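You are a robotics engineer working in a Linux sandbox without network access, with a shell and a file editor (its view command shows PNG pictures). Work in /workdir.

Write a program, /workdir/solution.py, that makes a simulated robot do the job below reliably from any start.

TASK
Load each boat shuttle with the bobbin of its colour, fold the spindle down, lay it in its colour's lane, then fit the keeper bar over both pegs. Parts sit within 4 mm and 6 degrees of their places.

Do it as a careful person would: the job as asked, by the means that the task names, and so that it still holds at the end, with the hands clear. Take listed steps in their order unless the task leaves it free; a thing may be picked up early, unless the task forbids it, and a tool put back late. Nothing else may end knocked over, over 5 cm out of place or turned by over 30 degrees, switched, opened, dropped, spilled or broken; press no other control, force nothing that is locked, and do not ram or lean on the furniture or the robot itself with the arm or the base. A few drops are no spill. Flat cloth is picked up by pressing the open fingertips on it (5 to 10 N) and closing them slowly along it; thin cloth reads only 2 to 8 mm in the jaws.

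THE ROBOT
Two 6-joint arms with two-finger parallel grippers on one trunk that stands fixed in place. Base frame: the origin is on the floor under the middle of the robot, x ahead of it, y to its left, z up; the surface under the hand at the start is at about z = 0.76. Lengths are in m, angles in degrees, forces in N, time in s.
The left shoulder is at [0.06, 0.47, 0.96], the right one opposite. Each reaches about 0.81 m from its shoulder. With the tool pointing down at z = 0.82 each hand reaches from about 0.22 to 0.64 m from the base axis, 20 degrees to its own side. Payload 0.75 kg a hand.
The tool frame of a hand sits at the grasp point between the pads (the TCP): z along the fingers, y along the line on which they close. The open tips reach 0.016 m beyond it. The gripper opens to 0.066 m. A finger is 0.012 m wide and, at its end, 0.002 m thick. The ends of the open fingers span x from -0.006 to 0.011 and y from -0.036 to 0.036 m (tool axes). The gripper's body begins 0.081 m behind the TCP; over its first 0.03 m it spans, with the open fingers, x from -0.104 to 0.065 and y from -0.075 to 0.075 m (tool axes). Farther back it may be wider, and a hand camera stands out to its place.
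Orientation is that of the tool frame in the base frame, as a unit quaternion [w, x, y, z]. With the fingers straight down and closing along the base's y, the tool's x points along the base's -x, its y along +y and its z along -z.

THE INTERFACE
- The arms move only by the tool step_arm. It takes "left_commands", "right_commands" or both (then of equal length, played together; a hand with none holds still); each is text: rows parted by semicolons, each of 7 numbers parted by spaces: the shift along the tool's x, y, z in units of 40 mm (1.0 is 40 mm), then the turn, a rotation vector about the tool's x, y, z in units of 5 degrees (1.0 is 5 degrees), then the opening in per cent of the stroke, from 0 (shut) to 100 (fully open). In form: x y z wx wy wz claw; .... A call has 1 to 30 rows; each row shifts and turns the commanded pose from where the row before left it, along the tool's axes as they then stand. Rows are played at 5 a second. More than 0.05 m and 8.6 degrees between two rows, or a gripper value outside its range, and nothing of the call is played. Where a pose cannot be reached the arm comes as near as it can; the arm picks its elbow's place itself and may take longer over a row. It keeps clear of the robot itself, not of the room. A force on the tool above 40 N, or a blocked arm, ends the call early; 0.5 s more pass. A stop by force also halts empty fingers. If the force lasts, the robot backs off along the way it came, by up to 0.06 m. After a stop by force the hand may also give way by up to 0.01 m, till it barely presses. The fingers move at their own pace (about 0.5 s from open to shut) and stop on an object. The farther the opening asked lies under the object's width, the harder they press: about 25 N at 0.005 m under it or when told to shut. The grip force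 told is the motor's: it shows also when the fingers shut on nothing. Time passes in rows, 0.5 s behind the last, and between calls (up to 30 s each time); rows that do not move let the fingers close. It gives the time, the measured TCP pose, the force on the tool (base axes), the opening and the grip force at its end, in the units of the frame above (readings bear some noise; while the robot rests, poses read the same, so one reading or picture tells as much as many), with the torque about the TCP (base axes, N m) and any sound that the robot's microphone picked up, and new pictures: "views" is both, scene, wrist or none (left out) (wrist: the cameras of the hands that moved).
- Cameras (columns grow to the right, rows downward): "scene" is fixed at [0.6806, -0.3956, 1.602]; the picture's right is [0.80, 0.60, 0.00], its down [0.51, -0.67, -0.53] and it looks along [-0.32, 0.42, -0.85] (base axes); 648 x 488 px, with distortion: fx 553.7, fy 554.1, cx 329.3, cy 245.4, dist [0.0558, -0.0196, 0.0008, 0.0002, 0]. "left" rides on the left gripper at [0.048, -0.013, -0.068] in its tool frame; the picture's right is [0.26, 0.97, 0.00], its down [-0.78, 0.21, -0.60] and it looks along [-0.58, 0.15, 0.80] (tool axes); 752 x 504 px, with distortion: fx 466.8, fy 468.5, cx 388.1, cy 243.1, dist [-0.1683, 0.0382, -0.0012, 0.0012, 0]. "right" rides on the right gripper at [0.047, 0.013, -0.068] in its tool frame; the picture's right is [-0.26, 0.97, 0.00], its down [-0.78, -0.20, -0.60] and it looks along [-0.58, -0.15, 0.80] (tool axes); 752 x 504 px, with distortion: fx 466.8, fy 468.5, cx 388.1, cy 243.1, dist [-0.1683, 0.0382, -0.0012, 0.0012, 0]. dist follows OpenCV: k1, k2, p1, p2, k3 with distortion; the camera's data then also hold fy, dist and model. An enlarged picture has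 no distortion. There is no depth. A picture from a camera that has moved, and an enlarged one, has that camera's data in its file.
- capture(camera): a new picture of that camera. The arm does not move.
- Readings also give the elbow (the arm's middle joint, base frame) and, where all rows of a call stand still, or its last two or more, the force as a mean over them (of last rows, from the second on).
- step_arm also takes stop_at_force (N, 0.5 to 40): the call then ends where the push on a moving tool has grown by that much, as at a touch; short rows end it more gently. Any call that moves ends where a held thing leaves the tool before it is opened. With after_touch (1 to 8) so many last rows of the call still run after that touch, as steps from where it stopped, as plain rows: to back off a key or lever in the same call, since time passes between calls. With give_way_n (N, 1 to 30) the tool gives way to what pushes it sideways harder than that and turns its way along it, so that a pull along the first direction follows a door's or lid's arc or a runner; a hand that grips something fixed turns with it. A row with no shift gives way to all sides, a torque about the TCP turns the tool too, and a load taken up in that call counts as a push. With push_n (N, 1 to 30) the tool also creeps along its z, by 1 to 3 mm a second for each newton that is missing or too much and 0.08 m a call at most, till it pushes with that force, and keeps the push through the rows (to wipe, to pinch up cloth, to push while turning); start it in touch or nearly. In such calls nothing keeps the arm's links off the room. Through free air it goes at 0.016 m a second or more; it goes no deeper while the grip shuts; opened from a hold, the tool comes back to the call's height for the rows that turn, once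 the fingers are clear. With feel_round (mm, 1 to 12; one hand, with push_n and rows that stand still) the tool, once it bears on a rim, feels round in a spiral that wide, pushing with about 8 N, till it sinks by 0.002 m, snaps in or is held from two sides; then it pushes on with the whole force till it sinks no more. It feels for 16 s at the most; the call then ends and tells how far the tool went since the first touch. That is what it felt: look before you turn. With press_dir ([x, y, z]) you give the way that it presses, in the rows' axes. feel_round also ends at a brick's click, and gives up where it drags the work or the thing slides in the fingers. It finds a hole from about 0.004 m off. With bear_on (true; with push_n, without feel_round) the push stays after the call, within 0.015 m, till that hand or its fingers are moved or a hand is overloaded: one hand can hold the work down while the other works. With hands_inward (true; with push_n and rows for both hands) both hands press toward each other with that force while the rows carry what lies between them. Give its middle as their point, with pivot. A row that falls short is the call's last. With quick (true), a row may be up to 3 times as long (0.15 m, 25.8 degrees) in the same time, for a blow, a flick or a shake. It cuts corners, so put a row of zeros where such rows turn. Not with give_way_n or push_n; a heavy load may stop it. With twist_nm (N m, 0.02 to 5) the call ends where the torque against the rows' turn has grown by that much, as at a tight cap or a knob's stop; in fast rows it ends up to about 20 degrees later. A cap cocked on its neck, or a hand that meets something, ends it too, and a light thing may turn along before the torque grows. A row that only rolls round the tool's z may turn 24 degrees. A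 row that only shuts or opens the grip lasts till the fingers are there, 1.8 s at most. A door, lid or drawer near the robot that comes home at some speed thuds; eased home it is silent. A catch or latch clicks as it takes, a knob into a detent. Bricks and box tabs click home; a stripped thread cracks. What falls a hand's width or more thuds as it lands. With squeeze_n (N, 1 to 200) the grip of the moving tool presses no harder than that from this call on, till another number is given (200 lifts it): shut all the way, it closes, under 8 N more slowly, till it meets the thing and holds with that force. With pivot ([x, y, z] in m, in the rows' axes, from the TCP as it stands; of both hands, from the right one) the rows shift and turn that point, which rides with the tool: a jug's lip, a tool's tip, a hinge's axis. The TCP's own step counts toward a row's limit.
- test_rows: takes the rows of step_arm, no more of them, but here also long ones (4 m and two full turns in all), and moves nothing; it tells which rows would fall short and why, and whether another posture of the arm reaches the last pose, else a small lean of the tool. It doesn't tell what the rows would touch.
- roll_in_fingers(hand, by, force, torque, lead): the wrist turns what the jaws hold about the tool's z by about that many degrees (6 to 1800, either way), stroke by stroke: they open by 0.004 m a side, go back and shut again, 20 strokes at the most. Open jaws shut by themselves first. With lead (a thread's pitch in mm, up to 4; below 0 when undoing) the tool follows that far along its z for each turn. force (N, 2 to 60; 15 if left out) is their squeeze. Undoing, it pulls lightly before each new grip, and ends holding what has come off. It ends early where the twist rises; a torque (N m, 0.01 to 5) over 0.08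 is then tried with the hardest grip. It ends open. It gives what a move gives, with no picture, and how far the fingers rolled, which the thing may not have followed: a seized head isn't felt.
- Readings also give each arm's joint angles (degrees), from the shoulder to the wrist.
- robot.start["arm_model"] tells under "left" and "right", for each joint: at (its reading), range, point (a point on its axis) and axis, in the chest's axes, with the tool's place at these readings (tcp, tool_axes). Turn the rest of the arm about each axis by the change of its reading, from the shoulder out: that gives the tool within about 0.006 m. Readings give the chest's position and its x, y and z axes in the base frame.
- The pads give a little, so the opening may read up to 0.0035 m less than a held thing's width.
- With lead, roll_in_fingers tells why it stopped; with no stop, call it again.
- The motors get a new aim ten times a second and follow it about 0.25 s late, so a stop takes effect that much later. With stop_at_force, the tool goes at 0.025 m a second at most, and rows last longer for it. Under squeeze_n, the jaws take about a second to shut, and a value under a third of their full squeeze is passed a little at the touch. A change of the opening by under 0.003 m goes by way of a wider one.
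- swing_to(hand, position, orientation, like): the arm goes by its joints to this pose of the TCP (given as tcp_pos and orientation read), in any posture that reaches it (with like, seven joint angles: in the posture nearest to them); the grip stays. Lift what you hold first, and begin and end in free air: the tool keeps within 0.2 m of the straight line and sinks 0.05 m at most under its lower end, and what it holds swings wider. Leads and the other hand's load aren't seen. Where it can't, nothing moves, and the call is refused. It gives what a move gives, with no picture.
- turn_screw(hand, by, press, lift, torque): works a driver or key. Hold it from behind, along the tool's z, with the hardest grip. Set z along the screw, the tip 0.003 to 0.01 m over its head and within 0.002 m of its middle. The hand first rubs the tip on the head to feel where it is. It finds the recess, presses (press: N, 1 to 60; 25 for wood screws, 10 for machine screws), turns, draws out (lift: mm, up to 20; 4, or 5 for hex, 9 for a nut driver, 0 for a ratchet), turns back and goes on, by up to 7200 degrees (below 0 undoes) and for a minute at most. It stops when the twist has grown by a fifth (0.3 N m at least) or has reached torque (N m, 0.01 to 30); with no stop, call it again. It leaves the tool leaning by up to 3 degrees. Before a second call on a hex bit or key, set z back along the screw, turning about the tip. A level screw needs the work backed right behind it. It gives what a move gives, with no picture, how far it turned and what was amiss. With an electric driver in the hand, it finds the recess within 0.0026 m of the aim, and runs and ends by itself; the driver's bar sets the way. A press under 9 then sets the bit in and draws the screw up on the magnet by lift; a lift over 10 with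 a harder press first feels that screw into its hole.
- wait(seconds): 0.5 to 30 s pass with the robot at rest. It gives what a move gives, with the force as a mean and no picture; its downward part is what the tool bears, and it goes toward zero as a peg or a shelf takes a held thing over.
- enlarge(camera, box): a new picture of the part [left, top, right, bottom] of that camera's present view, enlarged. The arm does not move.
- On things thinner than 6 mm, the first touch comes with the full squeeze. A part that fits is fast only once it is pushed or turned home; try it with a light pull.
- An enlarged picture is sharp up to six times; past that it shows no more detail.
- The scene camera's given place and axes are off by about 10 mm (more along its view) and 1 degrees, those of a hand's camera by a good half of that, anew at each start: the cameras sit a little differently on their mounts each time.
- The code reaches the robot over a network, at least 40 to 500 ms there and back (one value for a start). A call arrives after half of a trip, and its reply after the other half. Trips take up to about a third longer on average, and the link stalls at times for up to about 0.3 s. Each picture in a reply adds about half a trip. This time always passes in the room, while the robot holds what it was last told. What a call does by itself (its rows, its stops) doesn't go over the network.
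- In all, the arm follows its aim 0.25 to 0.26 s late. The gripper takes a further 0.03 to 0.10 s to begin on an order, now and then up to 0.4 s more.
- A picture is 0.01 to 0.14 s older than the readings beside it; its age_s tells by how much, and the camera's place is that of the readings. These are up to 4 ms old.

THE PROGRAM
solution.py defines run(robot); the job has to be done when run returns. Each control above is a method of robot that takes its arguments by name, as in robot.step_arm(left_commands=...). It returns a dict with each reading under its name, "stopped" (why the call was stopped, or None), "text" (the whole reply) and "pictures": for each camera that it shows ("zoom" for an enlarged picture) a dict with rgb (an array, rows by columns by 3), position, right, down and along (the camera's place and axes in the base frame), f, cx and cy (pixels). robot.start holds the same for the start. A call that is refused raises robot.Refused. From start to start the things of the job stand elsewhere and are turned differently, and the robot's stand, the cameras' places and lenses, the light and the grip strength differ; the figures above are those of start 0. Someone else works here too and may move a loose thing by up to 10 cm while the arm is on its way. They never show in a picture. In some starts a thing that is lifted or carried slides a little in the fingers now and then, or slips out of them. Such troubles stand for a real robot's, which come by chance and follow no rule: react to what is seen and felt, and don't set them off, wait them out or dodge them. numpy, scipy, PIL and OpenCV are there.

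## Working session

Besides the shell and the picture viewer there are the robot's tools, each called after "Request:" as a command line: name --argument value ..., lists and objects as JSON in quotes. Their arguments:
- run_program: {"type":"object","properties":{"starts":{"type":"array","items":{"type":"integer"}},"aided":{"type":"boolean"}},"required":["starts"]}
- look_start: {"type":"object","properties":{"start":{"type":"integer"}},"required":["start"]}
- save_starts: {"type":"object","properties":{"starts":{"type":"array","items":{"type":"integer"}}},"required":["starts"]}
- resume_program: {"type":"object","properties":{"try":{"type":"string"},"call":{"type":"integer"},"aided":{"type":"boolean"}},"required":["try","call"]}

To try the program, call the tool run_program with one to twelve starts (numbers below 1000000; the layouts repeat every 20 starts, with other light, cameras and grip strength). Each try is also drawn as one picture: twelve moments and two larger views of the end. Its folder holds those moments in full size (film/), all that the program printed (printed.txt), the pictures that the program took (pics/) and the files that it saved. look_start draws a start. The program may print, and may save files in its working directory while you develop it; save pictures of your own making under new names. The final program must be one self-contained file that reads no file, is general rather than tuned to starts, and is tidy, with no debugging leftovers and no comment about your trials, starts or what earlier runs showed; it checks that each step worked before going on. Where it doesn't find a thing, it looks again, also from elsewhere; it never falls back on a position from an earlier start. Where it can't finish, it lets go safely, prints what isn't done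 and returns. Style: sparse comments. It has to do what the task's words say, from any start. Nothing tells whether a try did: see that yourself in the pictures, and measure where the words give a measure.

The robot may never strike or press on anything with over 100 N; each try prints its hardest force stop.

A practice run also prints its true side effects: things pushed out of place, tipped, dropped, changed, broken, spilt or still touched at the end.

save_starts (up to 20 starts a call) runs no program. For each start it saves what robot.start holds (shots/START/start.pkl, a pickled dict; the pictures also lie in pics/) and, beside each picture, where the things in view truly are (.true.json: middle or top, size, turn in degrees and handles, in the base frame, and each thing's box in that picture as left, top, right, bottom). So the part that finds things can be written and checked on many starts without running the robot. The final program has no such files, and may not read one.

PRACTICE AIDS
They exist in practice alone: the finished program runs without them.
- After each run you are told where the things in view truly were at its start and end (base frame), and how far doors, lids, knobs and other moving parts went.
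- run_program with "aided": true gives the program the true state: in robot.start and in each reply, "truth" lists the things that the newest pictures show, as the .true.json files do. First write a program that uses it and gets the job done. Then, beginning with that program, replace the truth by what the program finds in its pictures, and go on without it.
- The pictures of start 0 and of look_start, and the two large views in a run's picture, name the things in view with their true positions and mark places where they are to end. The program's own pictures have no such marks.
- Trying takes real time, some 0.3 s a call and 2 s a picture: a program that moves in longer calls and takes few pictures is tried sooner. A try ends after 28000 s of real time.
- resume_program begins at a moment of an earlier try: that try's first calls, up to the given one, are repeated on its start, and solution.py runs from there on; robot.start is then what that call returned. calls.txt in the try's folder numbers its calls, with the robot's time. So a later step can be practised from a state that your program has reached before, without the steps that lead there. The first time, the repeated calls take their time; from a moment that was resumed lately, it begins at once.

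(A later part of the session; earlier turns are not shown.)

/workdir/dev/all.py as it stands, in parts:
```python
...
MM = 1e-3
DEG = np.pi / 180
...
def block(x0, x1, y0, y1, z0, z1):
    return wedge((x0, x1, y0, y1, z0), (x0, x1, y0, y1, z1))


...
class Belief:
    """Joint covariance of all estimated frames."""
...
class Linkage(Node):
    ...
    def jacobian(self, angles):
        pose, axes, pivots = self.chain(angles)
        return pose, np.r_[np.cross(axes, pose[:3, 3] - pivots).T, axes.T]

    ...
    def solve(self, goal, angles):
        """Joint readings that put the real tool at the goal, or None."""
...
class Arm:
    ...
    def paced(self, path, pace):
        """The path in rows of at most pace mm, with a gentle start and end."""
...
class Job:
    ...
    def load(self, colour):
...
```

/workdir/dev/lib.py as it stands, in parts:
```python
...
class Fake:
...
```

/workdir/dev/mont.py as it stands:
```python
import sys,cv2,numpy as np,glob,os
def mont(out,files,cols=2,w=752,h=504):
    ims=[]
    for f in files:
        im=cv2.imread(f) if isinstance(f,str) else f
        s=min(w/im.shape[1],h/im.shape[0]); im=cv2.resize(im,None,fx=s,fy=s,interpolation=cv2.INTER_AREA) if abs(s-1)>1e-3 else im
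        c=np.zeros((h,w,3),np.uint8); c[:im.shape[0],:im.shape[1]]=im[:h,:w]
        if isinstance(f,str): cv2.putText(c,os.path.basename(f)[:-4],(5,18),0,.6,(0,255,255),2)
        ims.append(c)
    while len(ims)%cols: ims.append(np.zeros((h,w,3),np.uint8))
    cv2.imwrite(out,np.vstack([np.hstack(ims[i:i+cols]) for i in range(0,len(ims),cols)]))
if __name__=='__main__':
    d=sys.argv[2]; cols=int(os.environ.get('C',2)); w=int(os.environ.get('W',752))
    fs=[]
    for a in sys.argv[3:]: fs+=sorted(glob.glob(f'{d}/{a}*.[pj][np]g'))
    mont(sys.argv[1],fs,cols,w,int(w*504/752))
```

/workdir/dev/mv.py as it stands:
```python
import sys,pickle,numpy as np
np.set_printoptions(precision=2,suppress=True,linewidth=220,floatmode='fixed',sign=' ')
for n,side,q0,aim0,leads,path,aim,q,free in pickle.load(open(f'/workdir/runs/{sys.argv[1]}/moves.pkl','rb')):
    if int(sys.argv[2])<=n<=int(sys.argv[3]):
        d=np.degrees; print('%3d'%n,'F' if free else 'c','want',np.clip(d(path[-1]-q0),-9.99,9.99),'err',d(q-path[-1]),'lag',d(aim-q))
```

```bash
cd /workdir; python3 dev/mv.py 007_start0 28 37; echo; python3 dev/mv.py 007_start0 67 74; echo;  python3 dev/mv.py 007_start0 107 116
```

```text
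 28 F want [ 0.44  1.08  1.10 -1.01 -2.70 -0.06] err [-0.40  0.15  0.01  1.10  0.29 -0.57] lag [ 0.79  0.12  0.36 -1.45 -0.72  0.61]
 31 F want [ 0.34  0.04  0.12 -1.00 -0.53  0.39] err [ 0.07 -0.00  0.27  0.48 -0.36 -0.18] lag [ 0.51 -0.42  0.09 -1.33 -0.21  0.89]
 32 F want [-0.07  0.00 -0.27 -0.48  0.36  0.18] err [ 0.01 -0.01  0.16  0.37  0.35 -0.23] lag [ 0.09 -0.42 -0.61 -1.46 -0.32  1.03]
 33 F want [-0.01  0.01 -0.16 -0.37 -0.35  0.23] err [-0.00  0.00  0.12  0.20 -0.37 -0.21] lag [ 0.32 -0.43 -0.65 -1.48 -0.13  1.12]
 34 c want [ 0.01  0.94  1.11  0.30 -1.67 -0.71] err [ 0.03  0.04 -0.09  0.35  0.15 -0.00] lag [ 0.29  0.15  0.23 -0.97 -0.47  0.52]
 35 c want [-0.03  1.43  1.68  0.45 -3.01 -1.37] err [ 0.01  0.02 -0.09  0.45  0.15 -0.13] lag [ 0.31  0.17  0.23 -1.07 -0.46  0.65]
 36 c want [ 0.01  2.96  2.46  1.24 -5.09 -2.53] err [ 0.04 -0.04 -0.03  0.73  0.18 -0.36] lag [ 0.28  0.24  0.17 -1.34 -0.50  0.88]
 37 c want [-0.03  3.24  1.75  1.24 -4.65 -2.46] err [ 0.02 -0.02  0.06  1.13  0.12 -0.83] lag [ 0.30  0.21  0.08 -1.75 -0.44  1.34]

 67 F want [-3.00  5.56 -6.68  7.71  5.09 -2.92] err [ 0.06 -0.23  0.34  0.55 -0.18 -0.09] lag [-0.29  0.58 -0.52 -0.38  0.10 -0.18]
 70 F want [ 0.05  0.36 -0.25 -0.79  0.07  0.50] err [-0.06 -0.01 -0.15  0.05  0.24 -0.09] lag [ 0.30  0.47 -0.21 -0.95 -0.23  0.55]
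 71 c want [ 0.06  0.93  1.28 -0.80 -1.98  1.41] err [-0.03  0.02 -0.09 -0.20 -0.31  0.09] lag [ 0.30  0.45  0.47 -0.72 -0.24  0.41]
 72 c want [ 0.04  1.41  1.54 -0.96 -2.11  1.86] err [-0.04 -0.21  0.26 -0.49 -0.69  0.35] lag [ 0.05  0.68  0.12 -0.43  0.15  0.15]
 73 c want [ 0.05  3.07  1.85 -1.87 -3.40  3.35] err [-0.07 -0.23  0.25 -0.33 -0.81 -0.15] lag [ 0.08  0.70  0.13 -0.59  0.26  0.65]
 74 c want [ 0.08  3.27  1.22 -2.27 -2.78  3.92] err [ 0.01 -0.21  0.08 -0.35 -0.63  0.19] lag [ 0.26  0.68  0.30 -0.58  0.08  0.31]

107 F want [-3.24 -0.90  4.11  3.42 -7.99 -0.45] err [ 0.08 -0.62  0.30  0.78 -0.65 -0.32] lag [-0.23 -0.52  0.35 -0.62 -0.07  0.04]
110 F want [ 3.08  4.01 -3.52 -5.70  6.75  3.03] err [ 0.07 -0.23  0.68 -0.13 -0.17  0.17] lag [ 0.31  0.46 -0.43 -0.80  0.23  0.34]
111 F want [-0.07  0.23 -0.68  0.13  0.17 -0.17] err [ 0.08 -0.07  0.28  0.40  0.16 -0.32] lag [-0.29  0.41 -0.37 -0.59 -0.02  0.15]
112 F want [-0.07  0.08 -0.28 -0.40 -0.16  0.32] err [-0.17 -0.12  0.07  0.25 -0.08 -0.26] lag [-0.08  0.50 -0.30 -1.23 -0.31  0.78]
113 c want [ 0.17  1.15  1.05 -0.96 -1.69  1.66] err [ 0.11 -0.09 -0.05 -0.34 -0.46  0.26] lag [ 0.27  0.52  0.24 -0.77  0.11  0.39]
114 c want [-0.10  1.67  1.49 -0.78 -2.01  1.81] err [-0.02 -0.08 -0.28 -0.43 -0.31  0.14] lag [-0.14  0.52  0.46 -0.67 -0.05  0.50]
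115 c want [ 0.04  3.24  2.38 -1.86 -3.90  3.76] err [ 0.01 -0.10 -0.42 -0.04 -0.01 -0.04] lag [ 0.09  0.54  0.60 -1.07 -0.34  0.69]
116 c want [ 0.00  3.44  1.88 -2.51 -3.70  4.01] err [ 0.02 -0.11 -0.42  0.06 -0.31 -0.56] lag [ 0.09  0.54  0.61 -1.17 -0.04  1.21]
```

```bash
cd /workdir; cat > dev/lag1.py <<'E'
from lib import *
run=sys.argv[1]; side=sys.argv[2] if len(sys.argv)>2 else 'left'
rec=pickle.load(open(f'runs/{run}/rec.pkl','rb')); mv=[m for m in pickle.load(open(f'runs/{run}/moves.pkl','rb')) if m[1]==side]
arm=Arm(Fake(rec[0][2]),Belief(),side); L=arm.linkage
rows=[];ys=[];meta=[]
for n,_,q0,aim0,leads,path,aim,q,free in mv:
    P=arm.paced(list(path),20); d=np.diff(np.r_[[q0],P],axis=0)
    tail=path[-1]-P[max(0,len(P)-3)] if len(P)>3 else path[-1]-q0
    pose,Jm=L.jacobian(q); A=np.linalg.solve(Jm,np.block([[np.eye(3),-np.cross(np.eye(3),pose[:3,3]-(.4,.1,.9)).T*-1*-1],[np.zeros((3,3)),np.eye(3)]]))
    r=pose[:3,3]-np.array((.4,.1,.9)); G=np.eye(6); G[:3,3:]=np.array([np.cross(e,r) for e in np.eye(3)]).T; A=np.linalg.solve(Jm,G)
    for j in range(6):
        if abs(tail[j])>.5*DEG and abs(q[j]-q0[j])>.5*DEG:
            e=np.eye(6)[j]; rows.append(np.r_[A[j],e*np.sign(tail[j]),e]); ys.append(aim[j]-q[j]); meta.append((n,j,free))
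R=np.array(rows);y=np.array(ys);M=np.array(meta)
for name,cols in(('fric+bias',range(6,18)),('fric+D',range(0,12)),('all',range(18))):
    c=list(cols); x=np.linalg.lstsq(np.r_[R[:,c],.02*np.eye(len(c))],np.r_[y,np.zeros(len(c))],rcond=None)[0]; res=np.degrees(y-R[:,c]@x); X_=np.zeros(18);X_[c]=x
    print(name,'rms',np.array([res[M[:,1]==j].std() for j in range(6)]),'D',X_[:3]/MM,X_[3:6]/DEG,'f',X_[6:12]/DEG,'b',X_[12:]/DEG)
for j in(0,1,2,3,4,5): print(j,' '.join('%d:%.1f'%(m[0],10*r) for m,r in zip(M,res) if m[1]==j)[:700])
E
python3 dev/lag1.py 007_start0
```

```text
fric+bias rms [0.22 0.26 0.28 0.46 0.3  0.4 ] D [0. 0. 0.] [0. 0. 0.] f [0.21 0.68 0.33 0.11 0.15 0.18] b [ 0.15 -0.27  0.03 -0.71 -0.12  0.42]
fric+D rms [0.2  0.28 0.22 0.38 0.26 0.32] D [-0.71  1.7  -1.98] [ 0.67 -0.2  -0.18] f [0.26 0.63 0.41 0.1  0.24 0.24] b [0. 0. 0. 0. 0. 0.]
all rms [0.12 0.22 0.22 0.19 0.24 0.21] D [ -2.49   2.57 -11.35] [ 0.97  1.01 -0.09] f [0.29 0.68 0.46 0.16 0.15 0.29] b [ 0.09 -1.16 -0.41 -0.24 -0.05  0.22]
0 1:0.8 6:-0.6 8:-3.1 14:-0.2 25:0.3 40:0.5 42:0.4 64:-1.7 67:-0.8 77:-0.1 79:1.2 83:0.6 85:0.2 87:-0.3 93:-0.9 104:-0.7 107:-0.8 110:-0.8 119:-0.4 121:1.0 125:0.6 127:2.8 129:2.0
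1 1:6.9 6:-0.2 8:0.2 10:-0.5 14:1.0 17:2.3 23:-4.7 25:-1.4 28:-1.8 34:-1.4 35:-1.2 36:-0.5 37:-0.7 40:0.3 42:1.9 44:2.2 46:-2.1 48:1.1 50:0.3 52:2.0 54:2.1 56:0.1 59:-1.3 62:-5.8 64:-0.3 67:0.8 71:-0.5 72:1.7 73:1.9 74:1.7 77:-1.6 79:-2.0 81:-1.3 83:-1.1 85:0.6 87:0.5 89:1.3 91:0.0 93:-1.6 96:-4.6 102:-4.8 104:3.1 107:3.6 110:-0.4 113:0.3 114:0.2 115:0.4 116:0.4 119:-0.5 121:-0.9 123:-2.8 125:-1.3 127:1.4 129:0.8 131:1.4 133:4.6
2 1:-0.7 6:0.9 10:-3.3 12:-0.1 14:-3.6 23:-0.2 25:2.7 28:2.1 34:0.7 35:0.5 36:-0.2 37:-1.3 40:0.6 42:-4.2 44:-4.7 46:1.3 48:0.6 50:1.9 52:1.5 54:0.2 59:0.4 62:-0.2 64:0.8 67:-0.8 71:-0.1 72:-3.7 73:-3.7 74:-2.2 77:2.0 79:1.8 81:-1.1 82:-1.9 83:-0.0 85:-1.3 87:-1.5 89:-1.5 91:2.7 93:1.9 96:5.6 102:-5.9 104:-0.2 107:0.0 110:0.9 113:-1.6 114:0.6 115:1.8 116:1.7 119:2.3 121:1.8 123:2.4 124:2.1 125:1.4 127:1.4 129:0.9 131:1.4 133:-3.0
3 10:-0.7 25:3.9 31:2.7 36:0.5 37:-2.8 40:3.1 42:0.2 45:0.6 52:3.3 62:0.7 64:-1.8 67:-1.7 70:-4.2 71:-1.8 72:1.2 73:-0.2 74:0.2 77:-1.3 79:1.3 93:-0.5 102:0.8 104:-0.4 107:-0.7 110:-0.2 113:0.1 114:1.2 115:-2.5 116:-3.1 119:0.3 121:1.8
4 6:-1.5 8:0.6 10:3.1 12:0.8 14:0.1 17:2.1 23:-4.1 28:-4.2 31:0.7 34:-1.7 35:-1.5 36:-1.6 37:-0.6 40:-1.9 42:3.8 44:3.2 46:0.2 48:1.0 50:-1.9 52:-2.0 54:1.3 59:-3.3 62:-1.7 64:-2.6 67:0.3 71:0.0 72:3.9 73:5.2 74:3.5 77:0.0 79:-2.2 81:-0.0 83:-0.8 85:2.7 87:3.1 89:0.5 91:-2.3 93:-3.2 96:-6.3 102:4.8 104:-1.5 107:0.0 110:0.4 113:2.3 114:0.8 115:-2.0 116:1.0 119:-0.4 123:-1.8 125:0.6 127:-1.4 129:1.6 131:-0.4 133:3.1
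5 1:-0.3 10:0.5 12:-3.1 14:0.8 25:-2.3 34:-0.3 35:0.7 36:2.5 37:6.6 40:0.2 42:0.5 62:1.7 64:-1.4 67:-0.6 71:-0.6 72:-3.3 73:1.4 74:-2.3 77:0.1 79:0.8 83:-0.2 85:-0.6 87:-1.7 93:0.6 102:-0.6 104:0.1 110:-2.3 113:-1.9 114:-0.9 115:0.7 116:5.6 119:-1.3 121:-3.4 125:0.5 127:1.8 129:3.1 131:-1.0
```

```bash
cd /workdir; C=3 W=620 python3 dev/mont.py v/a.png runs/007_start0/ov 103 105 106 108 109 117
```

```text
(no output)
```

View /workdir/v/a.png

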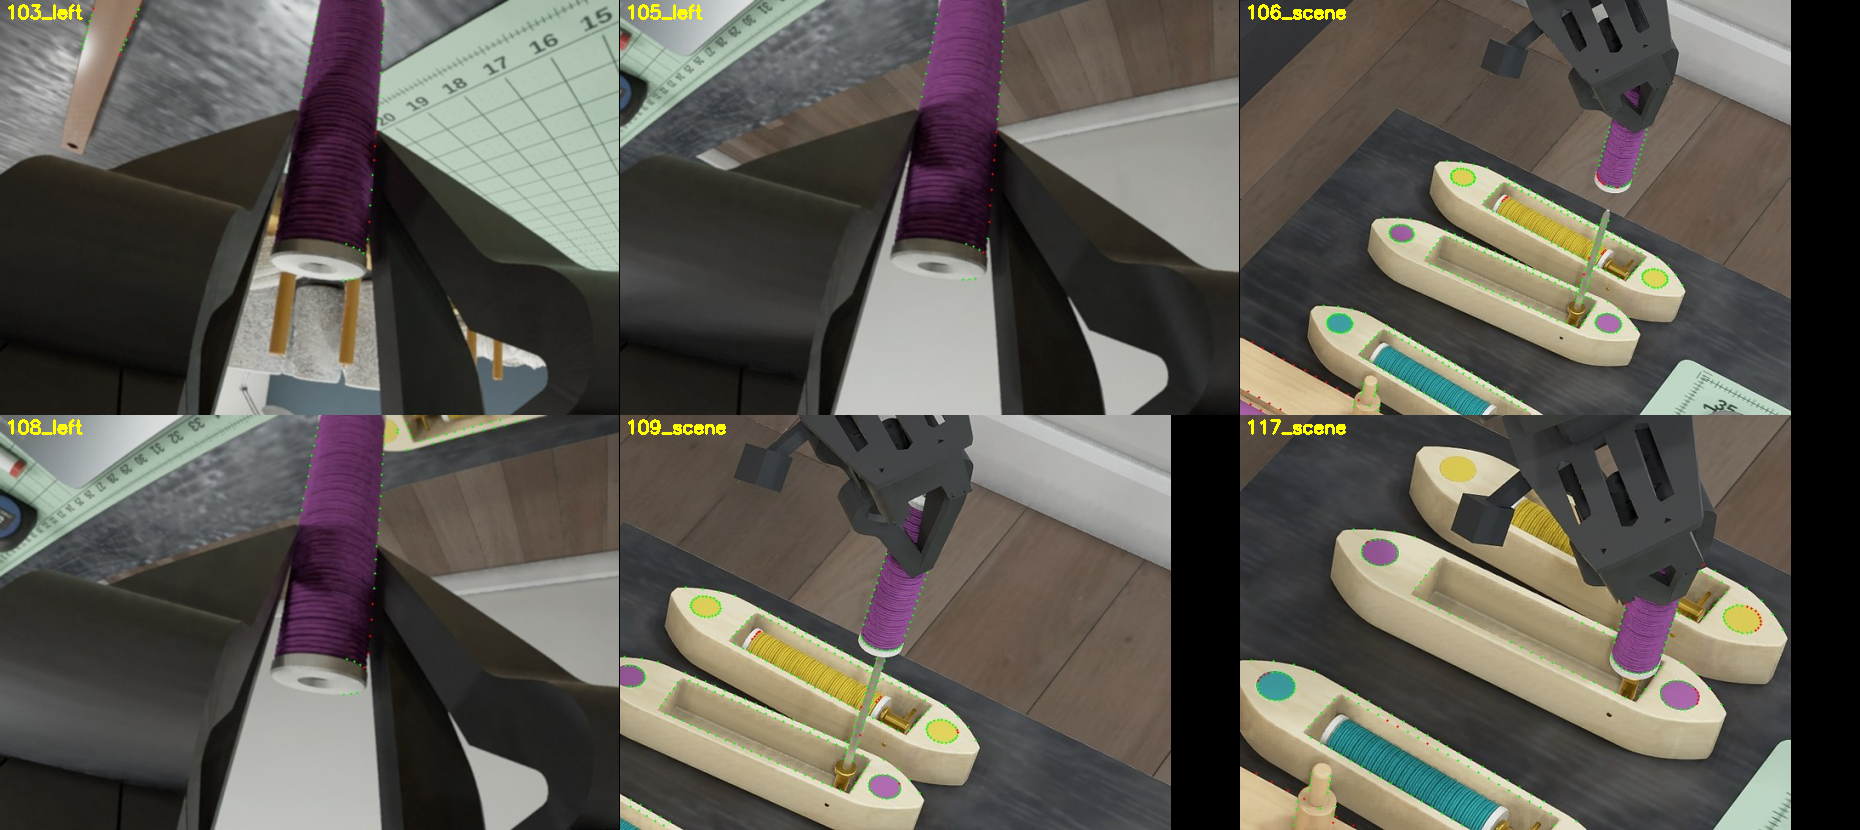

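```bash
cd /workdir; mkdir -p dev/old1; cp dev/p[0-9]_*.py dev/dbg.py dev/old1/
python3 - <<'E'
import json,glob
for i in range(20):
    th={}
    for c in('left','right','scene'):
        for t in json.load(open(f'/workdir/shots/{i}/pics/000_{c}.true.json'))['things']: th[t['name']]=t
    print(i,[t['now'] for n,t in th.items() if 'spindle' in n],[(n[0],t['centre'][:2]) for n,t in th.items() if 'bobbin' in n],th['shuttle rack']['yaw'],[t['yaw'] for n,t in th.items() if 'boat' in n], th.get('keeper bar',{}).get('yaw'))
E
```

```text
0 [90.0, 90.0, 90.0] [('p', [0.468, -0.06]), ('y', [0.348, -0.06]), ('t', [0.408, -0.06])] -89.0 [-175.0, 179.0, 179.0] -87.0
1 [90.0, 90.0, 90.0] [('p', [0.476, -0.106]), ('y', [0.357, -0.091]), ('t', [0.416, -0.099])] 175.0 [-176.0, -176.0, 180.0] 20.0
2 [90.0, 90.0, 90.0] [('p', [0.494, -0.078]), ('y', [0.376, -0.055]), ('t', [0.435, -0.066])] -87.0 [179.0, -179.0, -180.0] -50.0
3 [90.0, 90.0, 90.0] [('p', [0.444, -0.071]), ('y', [0.325, -0.081]), ('t', [0.385, -0.076])] 92.0 [180.0, -178.0, 173.0] 129.0
4 [90.0, 90.0, 90.0] [('p', [0.432, -0.073]), ('y', [0.312, -0.07]), ('t', [0.372, -0.072])] -88.0 [-178.0, 176.0, 178.0] -157.0
5 [90.0, 90.0, 90.0] [('p', [0.422, -0.047]), ('y', [0.306, -0.079]), ('t', [0.364, -0.063])] -90.0 [177.0, 3.0, -173.0] 143.0
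6 [90.0, 90.0, 90.0] [('p', [0.432, -0.092]), ('y', [0.312, -0.098]), ('t', [0.372, -0.095])] 178.0 [175.0, 177.0, 180.0] -38.0
7 [90.0, 90.0, 90.0] [('p', [0.444, -0.06]), ('y', [0.324, -0.062]), ('t', [0.384, -0.061])] -91.0 [180.0, 8.0, 176.0] -152.0
8 [90.0, 90.0, 90.0] [('p', [0.458, -0.079]), ('y', [0.338, -0.068]), ('t', [0.398, -0.074])] -93.0 [174.0, 179.0, -169.0] -27.0
9 [90.0, 90.0, 90.0] [('p', [0.482, -0.051]), ('y', [0.366, -0.082]), ('t', [0.424, -0.066])] -90.0 [-175.0, 178.0, -170.0] -23.0
10 [90.0, 90.0, 90.0] [('p', [0.484, -0.005]), ('y', [0.364, 0.005]), ('t', [0.424, 0.0])] -87.0 [-175.0, 6.0, 180.0] 28.0
11 [90.0, 90.0, 90.0] [('p', [0.49, -0.01]), ('y', [0.371, -0.017]), ('t', [0.431, -0.013])] -89.0 [176.0, 177.0, 178.0] -95.0
12 [90.0, 90.0, 90.0] [('p', [0.384, -0.05]), ('y', [0.265, -0.066]), ('t', [0.324, -0.058])] -89.0 [176.0, -178.0, 178.0] 118.0
13 [90.0, 90.0, 90.0] [('p', [0.468, -0.041]), ('y', [0.349, -0.061]), ('t', [0.409, -0.051])] -97.0 [-171.0, 180.0, 180.0] 89.0
14 [90.0, 90.0, 90.0] [('p', [0.45, -0.064]), ('y', [0.331, -0.08]), ('t', [0.39, -0.072])] -92.0 [179.0, 178.0, -6.0] -14.0
15 [90.0, 90.0, 90.0] [('p', [0.436, -0.082]), ('y', [0.318, -0.099]), ('t', [0.377, -0.091])] -88.0 [-174.0, 179.0, 180.0] -53.0
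16 [90.0, 90.0] [('p', [0.494, -0.089]), ('y', [0.374, -0.074]), ('t', [0.434, -0.082])] -87.0 [-179.0, 176.0, 176.0] 117.0
17 [90.0, 90.0, 90.0] [('p', [0.53, -0.118]), ('y', [0.411, -0.105]), ('t', [0.47, -0.112])] -93.0 [176.0, 14.0, -180.0] 8.0
18 [90.0, 90.0, 90.0] [('p', [0.471, -0.019]), ('y', [0.352, -0.002]), ('t', [0.412, -0.01])] -97.0 [-177.0, -3.0, 178.0] -25.0
19 [90.0, 90.0, 90.0] [('p', [0.434, -0.126]), ('y', [0.317, -0.098]), ('t', [0.376, -0.112])] -95.0 [0.0, -177.0, 180.0] -38.0
```

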